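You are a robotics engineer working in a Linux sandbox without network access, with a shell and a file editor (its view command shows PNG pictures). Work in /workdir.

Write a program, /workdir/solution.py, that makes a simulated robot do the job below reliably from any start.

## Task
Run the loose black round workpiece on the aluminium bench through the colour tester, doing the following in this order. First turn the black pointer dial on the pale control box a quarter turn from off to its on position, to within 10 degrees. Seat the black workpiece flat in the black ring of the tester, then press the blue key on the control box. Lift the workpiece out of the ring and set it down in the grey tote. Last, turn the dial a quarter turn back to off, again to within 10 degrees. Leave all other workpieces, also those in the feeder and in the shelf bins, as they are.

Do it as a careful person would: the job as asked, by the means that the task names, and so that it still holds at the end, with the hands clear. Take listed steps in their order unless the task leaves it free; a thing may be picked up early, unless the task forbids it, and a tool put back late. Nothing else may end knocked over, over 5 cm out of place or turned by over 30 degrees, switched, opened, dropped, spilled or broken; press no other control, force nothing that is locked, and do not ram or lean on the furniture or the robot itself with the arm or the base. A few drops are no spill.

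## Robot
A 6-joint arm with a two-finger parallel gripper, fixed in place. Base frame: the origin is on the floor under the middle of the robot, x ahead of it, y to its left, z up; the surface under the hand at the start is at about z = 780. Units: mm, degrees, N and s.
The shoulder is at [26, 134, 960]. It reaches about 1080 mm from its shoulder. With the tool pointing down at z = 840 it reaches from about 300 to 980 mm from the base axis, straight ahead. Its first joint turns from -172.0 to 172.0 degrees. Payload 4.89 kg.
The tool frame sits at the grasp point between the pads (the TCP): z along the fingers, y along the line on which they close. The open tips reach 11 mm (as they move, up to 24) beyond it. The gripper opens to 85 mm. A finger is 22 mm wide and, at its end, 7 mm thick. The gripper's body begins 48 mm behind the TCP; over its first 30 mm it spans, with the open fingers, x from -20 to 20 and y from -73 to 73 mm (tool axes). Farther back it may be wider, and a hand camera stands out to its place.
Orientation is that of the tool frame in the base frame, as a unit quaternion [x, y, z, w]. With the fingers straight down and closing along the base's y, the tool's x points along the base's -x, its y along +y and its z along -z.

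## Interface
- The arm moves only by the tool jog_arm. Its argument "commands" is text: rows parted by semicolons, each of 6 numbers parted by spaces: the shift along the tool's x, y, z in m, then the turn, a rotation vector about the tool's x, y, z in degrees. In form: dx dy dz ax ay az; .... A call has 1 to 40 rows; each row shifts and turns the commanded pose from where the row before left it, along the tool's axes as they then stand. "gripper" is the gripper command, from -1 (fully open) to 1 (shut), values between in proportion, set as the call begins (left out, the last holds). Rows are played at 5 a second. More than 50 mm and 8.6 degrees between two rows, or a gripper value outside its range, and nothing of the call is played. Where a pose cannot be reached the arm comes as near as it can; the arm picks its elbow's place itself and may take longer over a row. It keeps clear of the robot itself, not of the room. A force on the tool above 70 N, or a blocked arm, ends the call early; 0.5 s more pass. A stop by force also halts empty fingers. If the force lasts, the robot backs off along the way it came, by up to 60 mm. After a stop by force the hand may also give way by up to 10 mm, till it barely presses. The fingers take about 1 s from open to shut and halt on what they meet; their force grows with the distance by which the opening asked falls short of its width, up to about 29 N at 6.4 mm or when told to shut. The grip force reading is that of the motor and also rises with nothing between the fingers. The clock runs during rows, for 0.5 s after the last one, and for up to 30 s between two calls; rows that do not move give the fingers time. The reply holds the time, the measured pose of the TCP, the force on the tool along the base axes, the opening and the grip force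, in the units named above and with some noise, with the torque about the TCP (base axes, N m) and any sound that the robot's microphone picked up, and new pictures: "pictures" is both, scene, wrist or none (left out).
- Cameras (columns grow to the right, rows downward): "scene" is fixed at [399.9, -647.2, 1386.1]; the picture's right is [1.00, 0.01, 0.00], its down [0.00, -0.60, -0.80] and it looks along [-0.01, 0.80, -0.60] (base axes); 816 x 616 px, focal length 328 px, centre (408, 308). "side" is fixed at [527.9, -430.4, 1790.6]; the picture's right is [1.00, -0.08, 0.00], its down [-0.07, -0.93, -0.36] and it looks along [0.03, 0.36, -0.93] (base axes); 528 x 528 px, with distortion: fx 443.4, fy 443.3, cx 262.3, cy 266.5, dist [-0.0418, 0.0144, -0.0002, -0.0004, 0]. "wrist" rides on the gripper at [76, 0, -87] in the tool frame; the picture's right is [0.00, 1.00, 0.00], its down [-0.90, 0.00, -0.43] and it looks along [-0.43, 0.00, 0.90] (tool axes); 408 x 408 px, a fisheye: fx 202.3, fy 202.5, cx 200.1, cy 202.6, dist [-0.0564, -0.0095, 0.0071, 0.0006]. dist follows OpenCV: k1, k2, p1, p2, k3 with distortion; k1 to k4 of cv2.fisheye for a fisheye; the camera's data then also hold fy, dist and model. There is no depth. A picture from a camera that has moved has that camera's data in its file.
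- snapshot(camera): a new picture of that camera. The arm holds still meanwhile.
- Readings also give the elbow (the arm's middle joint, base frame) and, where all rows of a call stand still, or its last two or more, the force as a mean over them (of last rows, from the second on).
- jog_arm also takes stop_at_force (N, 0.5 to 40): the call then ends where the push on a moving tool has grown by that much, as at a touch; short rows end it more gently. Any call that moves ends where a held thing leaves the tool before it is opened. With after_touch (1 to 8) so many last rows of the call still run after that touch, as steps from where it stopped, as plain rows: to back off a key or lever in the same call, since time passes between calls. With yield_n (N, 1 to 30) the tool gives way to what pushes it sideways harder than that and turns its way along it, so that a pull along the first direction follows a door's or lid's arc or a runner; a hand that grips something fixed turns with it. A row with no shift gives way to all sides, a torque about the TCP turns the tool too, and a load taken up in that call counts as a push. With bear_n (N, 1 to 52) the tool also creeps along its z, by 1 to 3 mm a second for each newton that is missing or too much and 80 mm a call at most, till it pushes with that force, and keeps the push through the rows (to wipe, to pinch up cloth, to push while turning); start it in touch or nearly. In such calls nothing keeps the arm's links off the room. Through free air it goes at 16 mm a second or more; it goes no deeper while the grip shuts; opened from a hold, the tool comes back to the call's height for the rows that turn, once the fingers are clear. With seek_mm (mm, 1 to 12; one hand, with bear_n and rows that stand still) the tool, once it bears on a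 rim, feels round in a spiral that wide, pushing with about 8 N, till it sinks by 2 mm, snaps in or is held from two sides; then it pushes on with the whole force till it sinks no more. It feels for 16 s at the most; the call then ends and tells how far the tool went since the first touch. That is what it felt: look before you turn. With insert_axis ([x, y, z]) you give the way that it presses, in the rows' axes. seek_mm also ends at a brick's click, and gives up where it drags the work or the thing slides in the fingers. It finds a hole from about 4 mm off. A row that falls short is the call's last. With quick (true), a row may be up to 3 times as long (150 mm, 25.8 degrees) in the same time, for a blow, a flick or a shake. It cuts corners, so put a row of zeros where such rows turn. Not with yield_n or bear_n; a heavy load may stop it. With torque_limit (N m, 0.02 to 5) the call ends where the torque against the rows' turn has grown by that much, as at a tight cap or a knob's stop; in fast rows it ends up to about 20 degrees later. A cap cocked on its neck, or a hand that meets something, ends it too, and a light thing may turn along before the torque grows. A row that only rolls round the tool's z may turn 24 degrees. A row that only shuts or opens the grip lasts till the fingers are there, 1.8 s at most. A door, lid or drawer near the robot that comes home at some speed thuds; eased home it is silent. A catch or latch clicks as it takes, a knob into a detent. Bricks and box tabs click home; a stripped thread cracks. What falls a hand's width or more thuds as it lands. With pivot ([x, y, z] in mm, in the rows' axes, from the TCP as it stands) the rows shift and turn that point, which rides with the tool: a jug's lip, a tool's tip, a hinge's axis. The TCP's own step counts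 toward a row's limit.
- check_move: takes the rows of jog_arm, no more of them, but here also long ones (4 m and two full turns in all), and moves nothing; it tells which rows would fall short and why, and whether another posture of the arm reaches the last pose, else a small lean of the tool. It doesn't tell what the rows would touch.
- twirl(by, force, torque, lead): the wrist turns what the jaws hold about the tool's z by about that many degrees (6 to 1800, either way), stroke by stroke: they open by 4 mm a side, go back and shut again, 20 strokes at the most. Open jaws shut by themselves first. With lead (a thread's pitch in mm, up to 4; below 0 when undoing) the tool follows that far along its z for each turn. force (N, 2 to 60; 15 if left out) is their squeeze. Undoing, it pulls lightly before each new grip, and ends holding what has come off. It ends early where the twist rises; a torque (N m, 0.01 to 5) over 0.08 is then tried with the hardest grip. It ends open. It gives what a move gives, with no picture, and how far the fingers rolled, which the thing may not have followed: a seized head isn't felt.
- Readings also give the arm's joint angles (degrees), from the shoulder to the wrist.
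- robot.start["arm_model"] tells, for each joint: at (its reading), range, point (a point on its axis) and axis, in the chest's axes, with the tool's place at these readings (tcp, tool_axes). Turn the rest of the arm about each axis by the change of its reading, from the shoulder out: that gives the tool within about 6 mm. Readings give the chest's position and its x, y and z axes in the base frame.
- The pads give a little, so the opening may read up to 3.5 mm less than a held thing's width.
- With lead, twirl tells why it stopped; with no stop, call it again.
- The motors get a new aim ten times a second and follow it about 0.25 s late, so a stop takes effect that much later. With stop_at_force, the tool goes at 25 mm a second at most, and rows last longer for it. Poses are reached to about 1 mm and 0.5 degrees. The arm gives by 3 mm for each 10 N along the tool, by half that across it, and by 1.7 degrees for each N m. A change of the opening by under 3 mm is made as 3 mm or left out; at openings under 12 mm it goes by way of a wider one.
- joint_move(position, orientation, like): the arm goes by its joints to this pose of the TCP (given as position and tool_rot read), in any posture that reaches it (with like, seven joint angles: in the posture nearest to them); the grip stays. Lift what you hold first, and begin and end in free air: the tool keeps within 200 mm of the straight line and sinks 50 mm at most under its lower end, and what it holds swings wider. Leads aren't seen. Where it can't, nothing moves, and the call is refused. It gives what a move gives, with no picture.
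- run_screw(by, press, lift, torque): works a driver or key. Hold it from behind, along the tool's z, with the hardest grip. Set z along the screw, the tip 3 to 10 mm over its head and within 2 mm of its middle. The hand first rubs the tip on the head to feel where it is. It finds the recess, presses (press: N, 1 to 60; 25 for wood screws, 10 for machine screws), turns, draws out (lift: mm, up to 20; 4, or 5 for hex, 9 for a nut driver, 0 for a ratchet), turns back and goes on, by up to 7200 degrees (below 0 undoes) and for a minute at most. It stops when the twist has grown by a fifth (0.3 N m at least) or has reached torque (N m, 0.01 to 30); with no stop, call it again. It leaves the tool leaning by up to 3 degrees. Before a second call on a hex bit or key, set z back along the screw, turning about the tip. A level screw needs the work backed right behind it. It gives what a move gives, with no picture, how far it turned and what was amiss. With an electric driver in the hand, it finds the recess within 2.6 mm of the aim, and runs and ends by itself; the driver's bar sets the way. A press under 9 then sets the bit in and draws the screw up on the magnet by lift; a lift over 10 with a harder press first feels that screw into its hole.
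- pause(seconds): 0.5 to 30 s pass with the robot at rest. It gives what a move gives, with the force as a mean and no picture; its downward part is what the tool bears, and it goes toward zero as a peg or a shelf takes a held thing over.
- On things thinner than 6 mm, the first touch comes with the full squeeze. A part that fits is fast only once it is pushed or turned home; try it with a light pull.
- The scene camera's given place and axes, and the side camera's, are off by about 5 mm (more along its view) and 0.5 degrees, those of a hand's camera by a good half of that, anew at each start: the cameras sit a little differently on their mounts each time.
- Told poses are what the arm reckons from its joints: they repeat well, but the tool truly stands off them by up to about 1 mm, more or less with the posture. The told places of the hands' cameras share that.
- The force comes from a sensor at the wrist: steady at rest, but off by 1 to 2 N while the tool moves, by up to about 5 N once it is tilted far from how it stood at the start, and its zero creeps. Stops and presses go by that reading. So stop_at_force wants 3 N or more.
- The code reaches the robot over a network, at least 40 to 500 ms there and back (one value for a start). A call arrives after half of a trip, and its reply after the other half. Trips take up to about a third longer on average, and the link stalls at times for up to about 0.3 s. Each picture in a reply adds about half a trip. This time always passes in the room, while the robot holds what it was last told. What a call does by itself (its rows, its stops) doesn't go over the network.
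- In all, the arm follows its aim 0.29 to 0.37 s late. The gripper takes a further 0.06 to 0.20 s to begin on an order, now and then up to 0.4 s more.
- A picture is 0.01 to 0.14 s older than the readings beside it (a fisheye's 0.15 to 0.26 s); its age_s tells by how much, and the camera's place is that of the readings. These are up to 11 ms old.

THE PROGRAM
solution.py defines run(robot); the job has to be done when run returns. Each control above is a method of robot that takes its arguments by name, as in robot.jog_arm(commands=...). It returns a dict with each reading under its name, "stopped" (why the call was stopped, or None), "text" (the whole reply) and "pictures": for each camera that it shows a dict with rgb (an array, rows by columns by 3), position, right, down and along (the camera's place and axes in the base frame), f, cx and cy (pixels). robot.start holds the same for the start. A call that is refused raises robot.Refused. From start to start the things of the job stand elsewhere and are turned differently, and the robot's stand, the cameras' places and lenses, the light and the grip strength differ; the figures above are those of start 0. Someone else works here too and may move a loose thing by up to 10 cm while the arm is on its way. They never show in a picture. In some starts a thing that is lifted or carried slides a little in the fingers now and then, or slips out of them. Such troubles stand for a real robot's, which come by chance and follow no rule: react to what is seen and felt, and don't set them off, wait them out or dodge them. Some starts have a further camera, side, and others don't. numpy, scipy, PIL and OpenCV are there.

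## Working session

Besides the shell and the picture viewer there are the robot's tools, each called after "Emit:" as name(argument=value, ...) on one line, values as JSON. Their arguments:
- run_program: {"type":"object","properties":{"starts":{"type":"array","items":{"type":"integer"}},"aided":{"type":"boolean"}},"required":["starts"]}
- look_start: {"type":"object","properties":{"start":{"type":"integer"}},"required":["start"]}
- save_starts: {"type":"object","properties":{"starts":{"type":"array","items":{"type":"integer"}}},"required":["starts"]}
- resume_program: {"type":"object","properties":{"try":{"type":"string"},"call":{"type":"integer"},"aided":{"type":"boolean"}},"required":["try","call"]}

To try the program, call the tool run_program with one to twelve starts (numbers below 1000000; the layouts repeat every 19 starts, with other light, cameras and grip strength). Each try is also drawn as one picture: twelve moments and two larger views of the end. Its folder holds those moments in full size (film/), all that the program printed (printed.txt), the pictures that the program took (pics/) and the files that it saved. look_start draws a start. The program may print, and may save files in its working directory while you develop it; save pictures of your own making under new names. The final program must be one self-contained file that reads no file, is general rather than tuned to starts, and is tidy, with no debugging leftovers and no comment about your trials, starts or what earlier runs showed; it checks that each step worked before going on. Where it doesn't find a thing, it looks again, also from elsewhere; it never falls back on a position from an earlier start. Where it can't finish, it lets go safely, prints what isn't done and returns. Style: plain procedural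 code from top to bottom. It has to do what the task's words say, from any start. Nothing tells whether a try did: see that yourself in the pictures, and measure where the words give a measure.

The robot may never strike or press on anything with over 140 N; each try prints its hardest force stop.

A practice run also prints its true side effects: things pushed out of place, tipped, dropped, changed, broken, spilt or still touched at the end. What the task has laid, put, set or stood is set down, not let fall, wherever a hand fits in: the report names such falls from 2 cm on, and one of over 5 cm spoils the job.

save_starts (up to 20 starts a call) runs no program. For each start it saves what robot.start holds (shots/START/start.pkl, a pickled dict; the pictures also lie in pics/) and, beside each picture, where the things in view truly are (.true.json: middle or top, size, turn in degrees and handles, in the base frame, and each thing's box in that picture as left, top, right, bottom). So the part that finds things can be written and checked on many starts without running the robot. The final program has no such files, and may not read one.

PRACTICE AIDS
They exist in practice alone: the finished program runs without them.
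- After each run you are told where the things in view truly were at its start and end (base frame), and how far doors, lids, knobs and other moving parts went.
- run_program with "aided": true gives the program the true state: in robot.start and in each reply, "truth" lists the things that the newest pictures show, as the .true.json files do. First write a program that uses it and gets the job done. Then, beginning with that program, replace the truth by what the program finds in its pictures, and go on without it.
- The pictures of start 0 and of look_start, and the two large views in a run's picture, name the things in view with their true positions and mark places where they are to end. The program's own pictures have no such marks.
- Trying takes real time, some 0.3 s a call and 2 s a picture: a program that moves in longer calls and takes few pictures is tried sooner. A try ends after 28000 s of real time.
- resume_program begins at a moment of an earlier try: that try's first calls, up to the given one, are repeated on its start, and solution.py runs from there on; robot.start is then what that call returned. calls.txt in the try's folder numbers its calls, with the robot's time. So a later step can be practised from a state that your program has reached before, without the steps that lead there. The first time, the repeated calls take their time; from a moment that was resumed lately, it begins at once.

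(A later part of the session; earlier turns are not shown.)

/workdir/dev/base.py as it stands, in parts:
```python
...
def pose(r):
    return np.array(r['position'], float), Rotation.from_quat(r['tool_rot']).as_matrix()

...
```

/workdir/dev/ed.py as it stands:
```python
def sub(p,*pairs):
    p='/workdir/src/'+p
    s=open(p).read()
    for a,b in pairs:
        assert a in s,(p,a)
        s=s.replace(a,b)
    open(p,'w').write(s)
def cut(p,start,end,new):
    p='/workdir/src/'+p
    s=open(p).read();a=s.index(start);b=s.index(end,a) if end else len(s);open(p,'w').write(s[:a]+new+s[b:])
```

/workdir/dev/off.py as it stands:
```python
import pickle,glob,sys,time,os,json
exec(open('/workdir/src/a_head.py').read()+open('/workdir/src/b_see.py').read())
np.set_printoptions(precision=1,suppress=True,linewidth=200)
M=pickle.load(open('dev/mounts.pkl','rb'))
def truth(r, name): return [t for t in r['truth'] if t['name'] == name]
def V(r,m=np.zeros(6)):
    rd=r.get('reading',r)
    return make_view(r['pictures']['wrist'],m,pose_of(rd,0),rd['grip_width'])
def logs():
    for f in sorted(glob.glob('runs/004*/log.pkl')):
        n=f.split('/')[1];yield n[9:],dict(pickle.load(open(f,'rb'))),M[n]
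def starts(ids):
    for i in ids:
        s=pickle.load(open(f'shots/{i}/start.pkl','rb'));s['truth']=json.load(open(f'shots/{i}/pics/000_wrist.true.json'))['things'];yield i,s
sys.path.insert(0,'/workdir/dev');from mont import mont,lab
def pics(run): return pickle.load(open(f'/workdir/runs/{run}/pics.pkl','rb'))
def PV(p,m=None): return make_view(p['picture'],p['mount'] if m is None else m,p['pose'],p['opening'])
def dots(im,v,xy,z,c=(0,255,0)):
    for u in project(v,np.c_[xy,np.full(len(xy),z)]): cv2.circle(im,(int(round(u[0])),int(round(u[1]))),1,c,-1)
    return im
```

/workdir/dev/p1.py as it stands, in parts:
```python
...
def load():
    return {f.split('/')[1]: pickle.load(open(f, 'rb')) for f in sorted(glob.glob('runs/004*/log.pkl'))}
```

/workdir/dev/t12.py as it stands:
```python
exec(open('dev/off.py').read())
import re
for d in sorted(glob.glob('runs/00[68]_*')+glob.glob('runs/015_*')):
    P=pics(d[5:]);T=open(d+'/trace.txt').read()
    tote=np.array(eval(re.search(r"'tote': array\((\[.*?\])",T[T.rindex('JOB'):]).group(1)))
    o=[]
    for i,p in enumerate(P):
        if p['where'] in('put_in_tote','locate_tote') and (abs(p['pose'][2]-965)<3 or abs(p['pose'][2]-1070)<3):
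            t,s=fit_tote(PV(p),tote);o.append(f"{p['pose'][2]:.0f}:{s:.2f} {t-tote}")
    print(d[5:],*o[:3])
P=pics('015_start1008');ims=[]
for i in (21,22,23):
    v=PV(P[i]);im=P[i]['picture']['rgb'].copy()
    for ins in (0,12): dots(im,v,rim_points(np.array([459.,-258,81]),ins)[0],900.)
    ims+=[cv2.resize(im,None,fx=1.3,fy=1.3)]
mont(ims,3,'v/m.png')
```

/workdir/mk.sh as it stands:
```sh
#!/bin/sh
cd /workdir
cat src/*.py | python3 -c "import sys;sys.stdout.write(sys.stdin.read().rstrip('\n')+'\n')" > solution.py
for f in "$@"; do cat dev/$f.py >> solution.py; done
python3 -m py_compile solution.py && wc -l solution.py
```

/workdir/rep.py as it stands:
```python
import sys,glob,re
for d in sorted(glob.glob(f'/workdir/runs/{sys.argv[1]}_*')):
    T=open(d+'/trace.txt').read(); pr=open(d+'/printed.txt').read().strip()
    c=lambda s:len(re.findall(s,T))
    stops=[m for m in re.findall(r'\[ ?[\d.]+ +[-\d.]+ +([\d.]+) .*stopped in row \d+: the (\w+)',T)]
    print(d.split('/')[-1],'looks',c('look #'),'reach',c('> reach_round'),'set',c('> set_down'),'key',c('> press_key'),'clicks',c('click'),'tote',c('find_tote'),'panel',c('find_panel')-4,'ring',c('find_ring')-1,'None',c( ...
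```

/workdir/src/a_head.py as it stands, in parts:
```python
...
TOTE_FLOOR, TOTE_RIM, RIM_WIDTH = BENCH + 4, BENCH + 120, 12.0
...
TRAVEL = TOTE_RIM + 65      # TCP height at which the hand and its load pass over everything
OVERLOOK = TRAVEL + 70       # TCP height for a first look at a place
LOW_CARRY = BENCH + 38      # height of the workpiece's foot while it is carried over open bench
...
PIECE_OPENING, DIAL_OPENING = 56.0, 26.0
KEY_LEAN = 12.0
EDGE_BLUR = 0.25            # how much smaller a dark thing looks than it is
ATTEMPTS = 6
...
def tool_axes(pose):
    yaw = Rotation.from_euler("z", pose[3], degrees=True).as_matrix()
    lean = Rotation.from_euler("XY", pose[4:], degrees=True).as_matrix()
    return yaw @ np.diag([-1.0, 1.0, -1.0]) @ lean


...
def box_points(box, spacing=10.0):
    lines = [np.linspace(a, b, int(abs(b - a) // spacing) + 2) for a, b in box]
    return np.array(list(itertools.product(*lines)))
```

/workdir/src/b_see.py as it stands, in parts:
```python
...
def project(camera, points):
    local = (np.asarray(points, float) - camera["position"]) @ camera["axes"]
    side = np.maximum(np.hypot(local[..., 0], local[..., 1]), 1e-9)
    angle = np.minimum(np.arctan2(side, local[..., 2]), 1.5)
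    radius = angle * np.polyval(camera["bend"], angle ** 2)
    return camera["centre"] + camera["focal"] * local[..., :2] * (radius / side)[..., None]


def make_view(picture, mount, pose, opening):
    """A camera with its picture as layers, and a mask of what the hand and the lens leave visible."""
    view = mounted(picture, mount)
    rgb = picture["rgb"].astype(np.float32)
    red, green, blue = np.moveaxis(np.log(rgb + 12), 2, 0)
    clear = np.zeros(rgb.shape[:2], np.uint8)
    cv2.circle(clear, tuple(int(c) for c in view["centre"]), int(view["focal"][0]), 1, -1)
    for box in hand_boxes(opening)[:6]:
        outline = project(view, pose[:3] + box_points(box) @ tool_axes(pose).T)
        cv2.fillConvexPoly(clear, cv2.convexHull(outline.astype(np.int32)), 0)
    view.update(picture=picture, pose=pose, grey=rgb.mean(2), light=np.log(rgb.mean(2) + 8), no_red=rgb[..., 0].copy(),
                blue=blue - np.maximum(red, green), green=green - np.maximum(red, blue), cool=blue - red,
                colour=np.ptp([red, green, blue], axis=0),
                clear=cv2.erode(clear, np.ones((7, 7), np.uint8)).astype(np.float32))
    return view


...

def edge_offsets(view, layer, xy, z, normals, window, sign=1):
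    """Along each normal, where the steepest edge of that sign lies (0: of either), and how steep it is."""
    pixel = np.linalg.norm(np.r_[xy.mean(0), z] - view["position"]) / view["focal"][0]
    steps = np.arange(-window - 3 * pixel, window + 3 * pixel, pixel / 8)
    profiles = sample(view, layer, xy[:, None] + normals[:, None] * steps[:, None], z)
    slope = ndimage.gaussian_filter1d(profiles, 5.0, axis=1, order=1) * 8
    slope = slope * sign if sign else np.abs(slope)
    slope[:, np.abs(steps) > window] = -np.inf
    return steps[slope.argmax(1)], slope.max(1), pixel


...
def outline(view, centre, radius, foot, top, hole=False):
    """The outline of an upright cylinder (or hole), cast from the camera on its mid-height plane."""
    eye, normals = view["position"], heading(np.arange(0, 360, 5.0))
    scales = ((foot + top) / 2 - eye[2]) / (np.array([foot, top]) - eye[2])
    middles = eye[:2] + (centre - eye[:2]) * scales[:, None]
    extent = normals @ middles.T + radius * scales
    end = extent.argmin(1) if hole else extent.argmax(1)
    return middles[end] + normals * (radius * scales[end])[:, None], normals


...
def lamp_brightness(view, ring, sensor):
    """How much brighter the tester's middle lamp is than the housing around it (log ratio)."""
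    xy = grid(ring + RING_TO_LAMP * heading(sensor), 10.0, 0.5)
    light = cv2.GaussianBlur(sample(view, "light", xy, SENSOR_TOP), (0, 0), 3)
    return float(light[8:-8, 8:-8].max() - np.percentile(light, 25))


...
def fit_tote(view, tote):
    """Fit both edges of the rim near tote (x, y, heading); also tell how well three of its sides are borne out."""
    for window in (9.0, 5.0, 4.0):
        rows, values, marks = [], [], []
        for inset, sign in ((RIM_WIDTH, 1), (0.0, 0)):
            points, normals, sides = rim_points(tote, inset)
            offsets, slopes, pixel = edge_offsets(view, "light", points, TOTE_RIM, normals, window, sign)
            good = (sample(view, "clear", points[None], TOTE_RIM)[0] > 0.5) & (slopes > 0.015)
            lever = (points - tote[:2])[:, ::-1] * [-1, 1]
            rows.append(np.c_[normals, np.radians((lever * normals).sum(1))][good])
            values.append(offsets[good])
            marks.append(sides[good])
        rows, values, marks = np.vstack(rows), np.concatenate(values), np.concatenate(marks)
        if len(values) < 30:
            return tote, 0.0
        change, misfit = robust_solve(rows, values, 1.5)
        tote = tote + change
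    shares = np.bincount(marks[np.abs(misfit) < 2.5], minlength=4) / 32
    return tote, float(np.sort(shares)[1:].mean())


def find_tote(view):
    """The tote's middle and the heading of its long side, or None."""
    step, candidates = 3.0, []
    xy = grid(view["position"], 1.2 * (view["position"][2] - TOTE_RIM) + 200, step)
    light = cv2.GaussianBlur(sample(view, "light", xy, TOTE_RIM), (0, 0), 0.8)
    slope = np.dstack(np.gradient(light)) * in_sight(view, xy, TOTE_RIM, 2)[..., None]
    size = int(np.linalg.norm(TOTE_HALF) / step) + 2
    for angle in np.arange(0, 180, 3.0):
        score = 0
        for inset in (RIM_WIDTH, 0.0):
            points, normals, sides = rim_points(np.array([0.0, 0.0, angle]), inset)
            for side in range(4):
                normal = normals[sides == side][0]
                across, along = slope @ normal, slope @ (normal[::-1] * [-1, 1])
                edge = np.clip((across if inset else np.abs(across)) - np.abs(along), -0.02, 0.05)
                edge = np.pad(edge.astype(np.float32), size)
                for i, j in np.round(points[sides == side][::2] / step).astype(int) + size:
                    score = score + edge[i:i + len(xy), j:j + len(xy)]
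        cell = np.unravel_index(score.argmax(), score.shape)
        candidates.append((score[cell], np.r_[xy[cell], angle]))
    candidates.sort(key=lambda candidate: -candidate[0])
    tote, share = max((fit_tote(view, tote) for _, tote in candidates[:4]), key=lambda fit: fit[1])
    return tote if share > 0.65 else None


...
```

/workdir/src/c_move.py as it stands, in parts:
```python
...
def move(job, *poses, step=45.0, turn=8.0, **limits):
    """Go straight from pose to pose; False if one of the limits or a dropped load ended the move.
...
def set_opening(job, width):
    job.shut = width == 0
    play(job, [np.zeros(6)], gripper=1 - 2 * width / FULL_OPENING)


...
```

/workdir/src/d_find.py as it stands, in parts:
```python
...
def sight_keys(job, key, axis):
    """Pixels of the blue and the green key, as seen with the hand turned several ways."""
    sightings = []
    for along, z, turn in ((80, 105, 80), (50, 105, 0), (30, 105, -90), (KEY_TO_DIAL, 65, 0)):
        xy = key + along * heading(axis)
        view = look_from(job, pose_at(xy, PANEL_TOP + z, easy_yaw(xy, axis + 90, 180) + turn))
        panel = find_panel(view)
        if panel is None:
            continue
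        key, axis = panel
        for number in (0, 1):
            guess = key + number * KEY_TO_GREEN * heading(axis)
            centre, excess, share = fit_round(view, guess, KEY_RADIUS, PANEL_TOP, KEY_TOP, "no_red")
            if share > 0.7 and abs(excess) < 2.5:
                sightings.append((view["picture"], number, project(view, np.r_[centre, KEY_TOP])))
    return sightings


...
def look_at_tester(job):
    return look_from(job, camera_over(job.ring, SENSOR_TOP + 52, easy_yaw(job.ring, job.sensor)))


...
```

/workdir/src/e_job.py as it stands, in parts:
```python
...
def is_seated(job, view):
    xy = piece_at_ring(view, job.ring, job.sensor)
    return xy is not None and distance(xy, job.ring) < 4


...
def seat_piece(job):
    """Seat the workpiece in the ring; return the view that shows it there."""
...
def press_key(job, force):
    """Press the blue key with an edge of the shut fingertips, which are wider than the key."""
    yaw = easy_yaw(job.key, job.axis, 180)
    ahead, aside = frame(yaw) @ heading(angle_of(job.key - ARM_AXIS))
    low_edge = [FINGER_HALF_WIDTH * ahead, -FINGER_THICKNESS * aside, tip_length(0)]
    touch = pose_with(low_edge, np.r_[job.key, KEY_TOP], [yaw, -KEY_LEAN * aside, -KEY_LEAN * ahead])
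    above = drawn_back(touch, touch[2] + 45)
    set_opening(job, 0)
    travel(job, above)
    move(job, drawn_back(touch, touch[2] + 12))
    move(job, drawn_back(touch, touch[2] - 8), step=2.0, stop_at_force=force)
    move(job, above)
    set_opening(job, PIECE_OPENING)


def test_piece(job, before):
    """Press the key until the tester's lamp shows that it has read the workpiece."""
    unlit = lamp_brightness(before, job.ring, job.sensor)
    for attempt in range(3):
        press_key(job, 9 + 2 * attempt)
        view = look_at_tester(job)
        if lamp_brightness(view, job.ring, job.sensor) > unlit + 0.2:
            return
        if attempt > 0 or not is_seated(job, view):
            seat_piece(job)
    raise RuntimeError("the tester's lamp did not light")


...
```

Emit:
resume_program(try="016_start1008", call=56)

```text
start 1008: the program ran to its end; ended at 178 s after 27 calls; force stops 0; side effects: none; picture: runs/017_start1008/film.png
truly, at the start (base frame, mm): main switch middle [822.0, -268.0, 845.0], turned to 0.0 degrees (shut 0.0, open 90.0); round workpiece middle [535.0, 184.0, 791.0], turned -126.0 degrees; tester nest top [825.0, -60.0, 790.0], turned -90.0 degrees; TEST key middle [820.0, -366.0, 837.0], slid to -0.0 (shut 0.0, open 2.0); crate top [459.0, -258.0, 784.0], turned -99.0 degrees; round workpiece middle [500.0, 59.0, 791.0], turned -90.0 degrees; marker cap middle [652.0, 60.0, 787.0], turned -83.0 degrees
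truly, at the end (base frame, mm): main switch middle [822.0, -268.0, 845.0], turned to 89.8 degrees (shut 0.0, open 90.0); round workpiece middle [824.0, -59.0, 801.0], turned -126.0 degrees; tester nest top [825.0, -60.0, 790.0], turned -90.0 degrees; TEST key middle [820.0, -366.0, 837.0], slid to -0.0 (shut 0.0, open 2.0); crate top [459.0, -258.0, 784.0], turned -99.0 degrees; emergency stop button middle [825.0, -418.0, 859.0], slid to 0.0 (shut 0.0, open 6.0); FEED key middle [820.0, -325.0, 837.0], slid to -0.0 (shut 0.0, open 2.0); blue ink marker middle [678.0, -322.0, 787.0], turned -93.0 degrees; sponge middle [670.0, -410.0, 796.0]; red ink marker middle [678.0, -278.0, 787.0], turned -87.0 degrees; feeder pusher middle [980.0, -237.0, 812.0], slid to 0.0 (shut 0.0, open 75.0); marker cap middle [625.0, -319.0, 789.0], turned -93.0 degrees; marker cap middle [625.0, -281.0, 789.0], turned -87.0 degrees; round workpiece middle [980.0, -160.0, 856.0], turned -10.0 degrees; round workpiece middle [980.0, -160.0, 834.0], turned -50.0 degrees; pen test card middle [678.0, -120.0, 780.0], turned -88.0 degrees
truly, parts that move: main switch turns from 0 (shut) to 90 (open) degrees: 0 at the start, 0 to 89.8 on the way, 89.8 at the end; TEST key slides from 0 (shut) to 2 (open) mm: -0 at the start, -0 to 1.5 on the way, -0 at the end; FEED key slides from 0 (shut) to 2 (open) mm: -0 at the start, -0 to -0 on the way, -0 at the end; emergency stop button slides from 0 (shut) to 6 (open) mm: 0 at the start, 0 to 0 on the way, 0 at the end; feeder pusher slides from 0 (shut) to 75 (open) mm: 0 at the start, 0 to 0 on the way, 0 at the end; clip handle turns from -1 (shut) to 23 (open) degrees: -1.1 at the start, -1.1 to -1.1 on the way, -1.1 at the end
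0 867.3 [-0.5, 0.1, 0.5] None
1 866.6 [-0.2, -0.3, 0.4] None
2 866.6 [-0.5, 0.0, 0.2] None
3 865.4 [0.2, -0.6, 0.1] None
4 865.4 [0.2, -0.9, 0.2] None
5 864.8 [-0.4, -0.6, 0.4] None
6 864.8 [-0.3, -0.7, 0.4] None
7 863.8 [-0.5, 0.0, 0.7] None
8 863.8 [-0.5, 0.0, 0.4] None
9 863.0 [-0.4, -0.3, 1.3] None
10 862.6 [-0.7, -0.1, 1.9] click
11 862.6 [-0.4, -0.5, 2.1] None
12 862.0 [-0.4, -0.3, 2.0] None
13 861.7 [-1.4, 1.1, 2.8] None
14 861.6 [-0.3, 0.3, 3.3] None
15 861.5 [-0.9, 0.2, 4.4] None
16 861.5 [-0.8, 0.7, 4.7] None
17 861.5 [-1.0, 0.5, 4.4] None
18 861.1 [-1.4, 0.5, 6.3] None
19 861.1 [-1.3, 0.3, 6.1] None
20 860.9 [-3.4, 2.5, 8.4] None
21 860.9 [-3.5, 2.1, 8.4] None
22 860.8 [-3.8, 2.7, 10.3] None
23 860.8 [-3.9, 2.4, 10.1] None
24 860.8 [-4.5, 3.1, 11.8] None
25 860.8 [-4.3, 2.8, 12.0] None
```

```bash
cd /workdir && ./mk.sh && sed -e "s#glob.glob('runs/00\[68\]_\*')+glob.glob('runs/015_\*')#glob.glob('runs/016_*')#" dev/t12.py | head -n 10 > dev/t13.py && python3 dev/t13.py; python3 - <<'EOF'
import ast,re
src=open('/workdir/solution.py').read()
t=ast.parse(src)
names=[]
for n in t.body:
    if isinstance(n,ast.FunctionDef): names.append(n.name)
    elif isinstance(n,ast.Assign):
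        for x in ast.walk(n.targets[0]):
            if isinstance(x,ast.Name): names.append(x.id)
    elif isinstance(n,(ast.Import,ast.ImportFrom)):
        names+= [a.asname or a.name for a in n.names]
for nm in names:
    if len(re.findall(r'\b'+nm+r'\b',src))<2: print('unused',nm)
for n in t.body:
    if isinstance(n,ast.FunctionDef):
        used={x.id for x in ast.walk(n) if isinstance(x,ast.Name) and isinstance(x.ctx,ast.Load)}
        st={x.id for x in ast.walk(n) if isinstance(x,ast.Name) and isinstance(x.ctx,ast.Store)}|{a.arg for a in n.args.args}
        if st-used-{'_'}: print(n.name,st-used)
print(max(len(l) for l in src.splitlines()), sum(len(l)>116 for l in src.splitlines()))
EOF
```

```text
967 solution.py
016_start1008 1070:0.83 [1.1 0.4 0. ] 965:0.56 [ 0. -0.  0.]
016_start1011 1070:0.94 [-0.4  1.5 -0.1] 965:0.70 [-0.   0.  -0.1]
016_start1012 1070:0.91 [-0.5  0.9  0.1] 966:0.71 [ 0. -0.  0.]
016_start1013 1070:0.84 [ 0.4  1.2 -0.1] 965:0.75 [-0.  0. -0.]
unused run
fit_tote {'pixel'}
119 2
```

```bash
cd /workdir && sed -i 's/offsets, slopes, pixel = edge_offsets(view, "light", points, TOTE_RIM/offsets, slopes, _ = edge_offsets(view, "light", points, TOTE_RIM/' src/b_see.py && awk 'length>116' src/*.py; for r in 005 006 008 015; do python3 rep.py $r 2>/dev/null | sed -e 's/stops.*lamp/lamp/' | cut -c1-150; done
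```

```text
    view.update(picture=picture, pose=pose, grey=rgb.mean(2), light=np.log(rgb.mean(2) + 8), no_red=rgb[..., 0].copy(),
        offsets, slopes, pixel = edge_offsets(view, layer, points[seen], z, normals[seen], window, -1 if hole else 1)
005_start4 looks 35 reach 0 set 2 key 1 clicks 3 tote 9 panel 1 ring 2 None 0 lamp ['0.43', '0.99'] grasp [] 
006_start0 looks 24 reach 0 set 2 key 1 clicks 3 tote 1 panel 1 ring 1 None 0 lamp ['0.42', '0.98'] grasp [] 
006_start1 looks 25 reach 0 set 2 key 1 clicks 3 tote 1 panel 1 ring 2 None 0 lamp ['0.43', '0.79'] grasp [] 
006_start13 looks 25 reach 0 set 2 key 1 clicks 3 tote 1 panel 1 ring 2 None 0 lamp ['0.43', '0.92'] grasp [] 
006_start14 looks 26 reach 0 set 2 key 1 clicks 3 tote 1 panel 1 ring 2 None 0 lamp ['0.43', '0.92'] grasp [] 
006_start16 looks 24 reach 0 set 2 key 1 clicks 3 tote 1 panel 1 ring 1 None 0 lamp ['0.42', '0.96'] grasp [] 
006_start3 looks 25 reach 0 set 2 key 1 clicks 3 tote 1 panel 1 ring 2 None 0 lamp ['0.44', '0.91'] grasp [] 
006_start5 looks 25 reach 0 set 2 key 1 clicks 3 tote 1 panel 1 ring 2 None 0 lamp ['0.41', '0.97'] grasp [] 
006_start6 looks 25 reach 0 set 2 key 1 clicks 3 tote 1 panel 1 ring 2 None 0 lamp ['0.43', '0.99'] grasp [] 
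008_start10 looks 25 reach 2 set 2 key 1 clicks 3 tote 1 panel 1 ring 2 None 0 lamp ['0.45', '0.97'] grasp ['-92. 0.', '-92. 0.'] 
008_start11 looks 25 reach 2 set 2 key 1 clicks 3 tote 1 panel 1 ring 2 None 0 lamp ['0.45', '1.00'] grasp ['-122. 0.', '-92. 0.'] 
008_start12 looks 25 reach 2 set 2 key 1 clicks 3 tote 1 panel 1 ring 2 None 0 lamp ['0.37', '1.04'] grasp ['-88. 0.', '-88. 0.'] 
008_start15 looks 25 reach 2 set 2 key 1 clicks 3 tote 1 panel 1 ring 2 None 0 lamp ['0.38', '1.00'] grasp ['-92. 0.', '-92. 0.'] 
008_start17 looks 25 reach 2 set 2 key 1 clicks 3 tote 1 panel 1 ring 2 None 0 lamp ['0.40', '0.99'] grasp ['-90. 0.', '-90. 0.'] 
008_start18 looks 25 reach 2 set 2 key 1 clicks 3 tote 1 panel 1 ring 2 None 0 lamp ['0.41', '0.95'] grasp ['-88. 0.', '-88. 0.'] 
008_start2 looks 25 reach 2 set 2 key 1 clicks 3 tote 1 panel 1 ring 2 None 0 lamp ['0.42', '1.00'] grasp ['-92. 0.', '-92. 0.'] 
008_start7 looks 25 reach 2 set 2 key 1 clicks 3 tote 1 panel 1 ring 2 None 0 lamp ['0.49', '0.94'] grasp ['-18. 0.', '-93. 0.'] 
008_start8 looks 25 reach 2 set 2 key 1 clicks 3 tote 1 panel 1 ring 2 None 0 lamp ['0.45', '0.98'] grasp ['-91. 0.', '-91. 0.'] 
008_start9 looks 25 reach 2 set 2 key 1 clicks 3 tote 1 panel 1 ring 2 None 0 lamp ['0.46', '0.77'] grasp ['-91. 0.', '-91. 0.'] 
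015_start1001 looks 25 reach 2 set 2 key 1 clicks 3 tote 1 panel 1 ring 2 None 0 lamp ['0.40', '0.91'] grasp ['-91. 0.', '-91. 0.'] 
015_start1002 looks 25 reach 2 set 2 key 1 clicks 3 tote 1 panel 1 ring 2 None 0 lamp ['0.38', '0.96'] grasp ['-147. 0.', '-87. 0.'] 
015_start1003 looks 28 reach 3 set 2 key 1 clicks 3 tote 1 panel 1 ring 2 None 0 lamp ['0.35', '0.98'] grasp ['-87. 0.', '-87. 0.', '-87. 0.'] 
015_start1004 looks 24 reach 2 set 2 key 1 clicks 3 tote 1 panel 1 ring 1 None 0 lamp ['0.44', '1.09'] grasp ['-92. 0.', '-92. 0.'] 
015_start1005 looks 28 reach 3 set 2 key 1 clicks 3 tote 1 panel 1 ring 2 None 0 lamp ['0.45', '0.97'] grasp ['-92. 0.', '-92. -10.', '-92. 0.'] 
015_start1006 looks 25 reach 2 set 2 key 1 clicks 3 tote 1 panel 1 ring 2 None 0 lamp ['0.44', '0.93'] grasp ['-90. 0.', '-90. 0.'] 
015_start1007 looks 24 reach 2 set 2 key 1 clicks 3 tote 1 panel 1 ring 1 None 0 lamp ['0.40', '0.93'] grasp ['-89. 0.', '-89. 0.'] 
015_start1008 looks 41 reach 2 set 1 key 1 clicks 3 tote 7 panel 1 ring 2 None 0 lamp ['0.39', '0.99'] grasp ['-92. 0.', '-92. 0.'] Stopped: the workp
Not done: set the workpiece in the tote.
015_start1009 looks 25 reach 2 set 2 key 1 clicks 3 tote 1 panel 1 ring 2 None 0 lamp ['0.39', '1.02'] grasp ['-90. 0.', '-90. 0.'] 
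015_start1010 looks 25 reach 2 set 2 key 1 clicks 3 tote 1 panel 1 ring 2 None 0 lamp ['0.41', '1.04'] grasp ['-88. 0.', '-88. 0.'] 
```

```bash
cd /workdir && cat > /tmp/e.py <<'EOF'
exec(open('/workdir/dev/ed.py').read())
sub('e_job.py',
('''    """Press the blue key with an edge of the shut fingertips, which are wider than the key."""''',
 '''    """Press the blue key with an edge of the shut fingertips, which are wider than it; tell whether it clicked."""'''),
('''stop_at_force=force)
    move(job, above)
    set_opening(job, PIECE_OPENING)
''','''stop_at_force=force)
    clicked = "click" in str(job.reading.get("heard"))
    move(job, above)
    set_opening(job, PIECE_OPENING)
    return clicked
'''),
('''    """Press the key until the tester's lamp shows that it has read the workpiece."""
    unlit = lamp_brightness(before, job.ring, job.sensor)
    for attempt in range(3):
        press_key(job, 9 + 2 * attempt)
        view = look_at_tester(job)
        if lamp_brightness(view, job.ring, job.sensor) > unlit + 0.2:
            return
        if attempt > 0 or not is_seated(job, view):
            seat_piece(job)
    raise RuntimeError("the tester's lamp did not light")
''','''    """Press the key until the tester's lamp lights; where glare hides the lamp, the last press's click must do."""
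    unlit, seated = lamp_brightness(before, job.ring, job.sensor), True
    for attempt in range(3):
        if attempt == 2 or not seated:
            seat_piece(job)
        clicked = press_key(job, 9 + 2 * attempt)
        view = look_at_tester(job)
        if lamp_brightness(view, job.ring, job.sensor) > unlit + 0.15:
            return
        seated = is_seated(job, view)
    if not (clicked and seated):
        raise RuntimeError("the tester was not seen or heard to answer the key")
'''))
sub('b_see.py',
('''    view.update(picture=picture, pose=pose, grey=rgb.mean(2), light=np.log(rgb.mean(2) + 8), no_red=rgb[..., 0].copy(),
                blue=blue - np.maximum(red, green), green=green - np.maximum(red, blue), cool=blue - red,
                colour=np.ptp([red, green, blue], axis=0),
''','''    view.update(picture=picture, pose=pose, grey=rgb.mean(2), light=np.log(rgb.mean(2) + 8),
                red=rgb[..., 0].copy(), blue=blue - np.maximum(red, green), green=green - np.maximum(red, blue),
                cool=blue - red, colour=np.ptp([red, green, blue], axis=0),
'''))
sub('d_find.py',('"no_red"','"red"'))
EOF
python3 /tmp/e.py && grep -n "no_red\|hole" src/*.py; ./mk.sh harness; python3 - <<'EOF'
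import pickle,glob
s=pickle.load(open(sorted(glob.glob('/workdir/shots/*/start.pkl'))[0],'rb'))
print([k for k in s])
EOF
grep -h click runs/016_start1008/trace.txt | cut -c1-140
```

```text
src/b_see.py:96:def outline(view, centre, radius, foot, top, hole=False):
src/b_see.py:97:    """The outline of an upright cylinder (or hole), cast from the camera on its mid-height plane."""
src/b_see.py:102:    end = extent.argmin(1) if hole else extent.argmax(1)
src/b_see.py:106:def fit_round(view, centre, radius, foot, top, layer="grey", hole=False):
src/b_see.py:110:        points, normals = outline(view, centre, radius + excess, foot, top, hole)
src/b_see.py:114:        offsets, slopes, pixel = edge_offsets(view, layer, points[seen], z, normals[seen], window, -1 if hole else 1)
1022 solution.py
['stopped', 'text', 'clock', 'position', 'tool_rot', 'ft_force', 'moment', 'grip_width', 'grip_force', 'joint angles', 'elbow', 'chest position', 'chest axes', 'pictures', 'arm_model']
  c30 t68 [ 822.3 -268.2  868.5  -89.6    0.1    0.2] w 9.9 F [-0.4, 2.8, 0.0] click 
    c57 t133 [ 822.3 -369.3  861.7  -90.2  -10.7   -5. ] w 0.0 F [-0.5, -0.2, 2.2] click stopped in row 12: the force on the tool changed by
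  c87 t206 [ 822.3 -268.   868.2   -0.2   -0.    -0.2] w 9.9 F [0.3, -0.1, -0.3] click 
```

```bash
cd /workdir && cat > /tmp/e.py <<'EOF'
exec(open('/workdir/dev/ed.py').read())
sub('b_see.py',
('def outline(view, centre, radius, foot, top, hole=False):','def outline(view, centre, radius, foot, top):'),
('upright cylinder (or hole), cast','upright cylinder, cast'),
('''    extent = normals @ middles.T + radius * scales
    end = extent.argmin(1) if hole else extent.argmax(1)
''','''    end = np.argmax(normals @ middles.T + radius * scales, axis=1)
'''),
('layer="grey", hole=False):','layer="grey"):'),
('radius + excess, foot, top, hole)','radius + excess, foot, top)'),
('window, -1 if hole else 1)','window)'),
('''def edge_offsets(view, layer, xy, z, normals, window, sign=1):
    """Along each normal, where the steepest edge of that sign lies (0: of either), and how steep it is."""''',
'''def edge_offsets(view, layer, xy, z, normals, window, rising=True):
    """Along each normal, where the steepest edge lies (dark to bright, if rising), and how steep it is."""'''),
('slope = slope * sign if sign else np.abs(slope)','slope = slope if rising else np.abs(slope)'),
('for inset, sign in ((RIM_WIDTH, 1), (0.0, 0)):','for inset in (RIM_WIDTH, 0.0):'),
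('TOTE_RIM, normals, window, sign)','TOTE_RIM, normals, window, rising=inset > 0)'),
('''        outline = project(view, pose[:3] + box_points(box) @ tool_axes(pose).T)
        cv2.fillConvexPoly(clear, cv2.convexHull(outline.astype(np.int32)), 0)''',
'''        pixels = project(view, pose[:3] + box_points(box) @ tool_axes(pose).T)
        cv2.fillConvexPoly(clear, cv2.convexHull(pixels.astype(np.int32)), 0)'''),
)
sub('a_head.py',
('OVERLOOK = TRAVEL + 70       #','OVERLOOK = TRAVEL + 70      #'),
('KEY_LEAN = 12.0\n','KEY_LEAN = 12.0             # lean of the fingers that press a key\n'))
EOF
python3 /tmp/e.py && ./mk.sh harness && awk 'length>118' src/*.py; cat src/*.py | grep -n "sign\b"
```

```text
1021 solution.py
273:    for layer, sign, radius in (("blue", 1, 20), ("green", 1, 20), ("light", -0.4, 30)):
274:        image = cv2.GaussianBlur(sign * sample(view, layer, xy, KEY_TOP), (0, 0), 3.5 / step)
```

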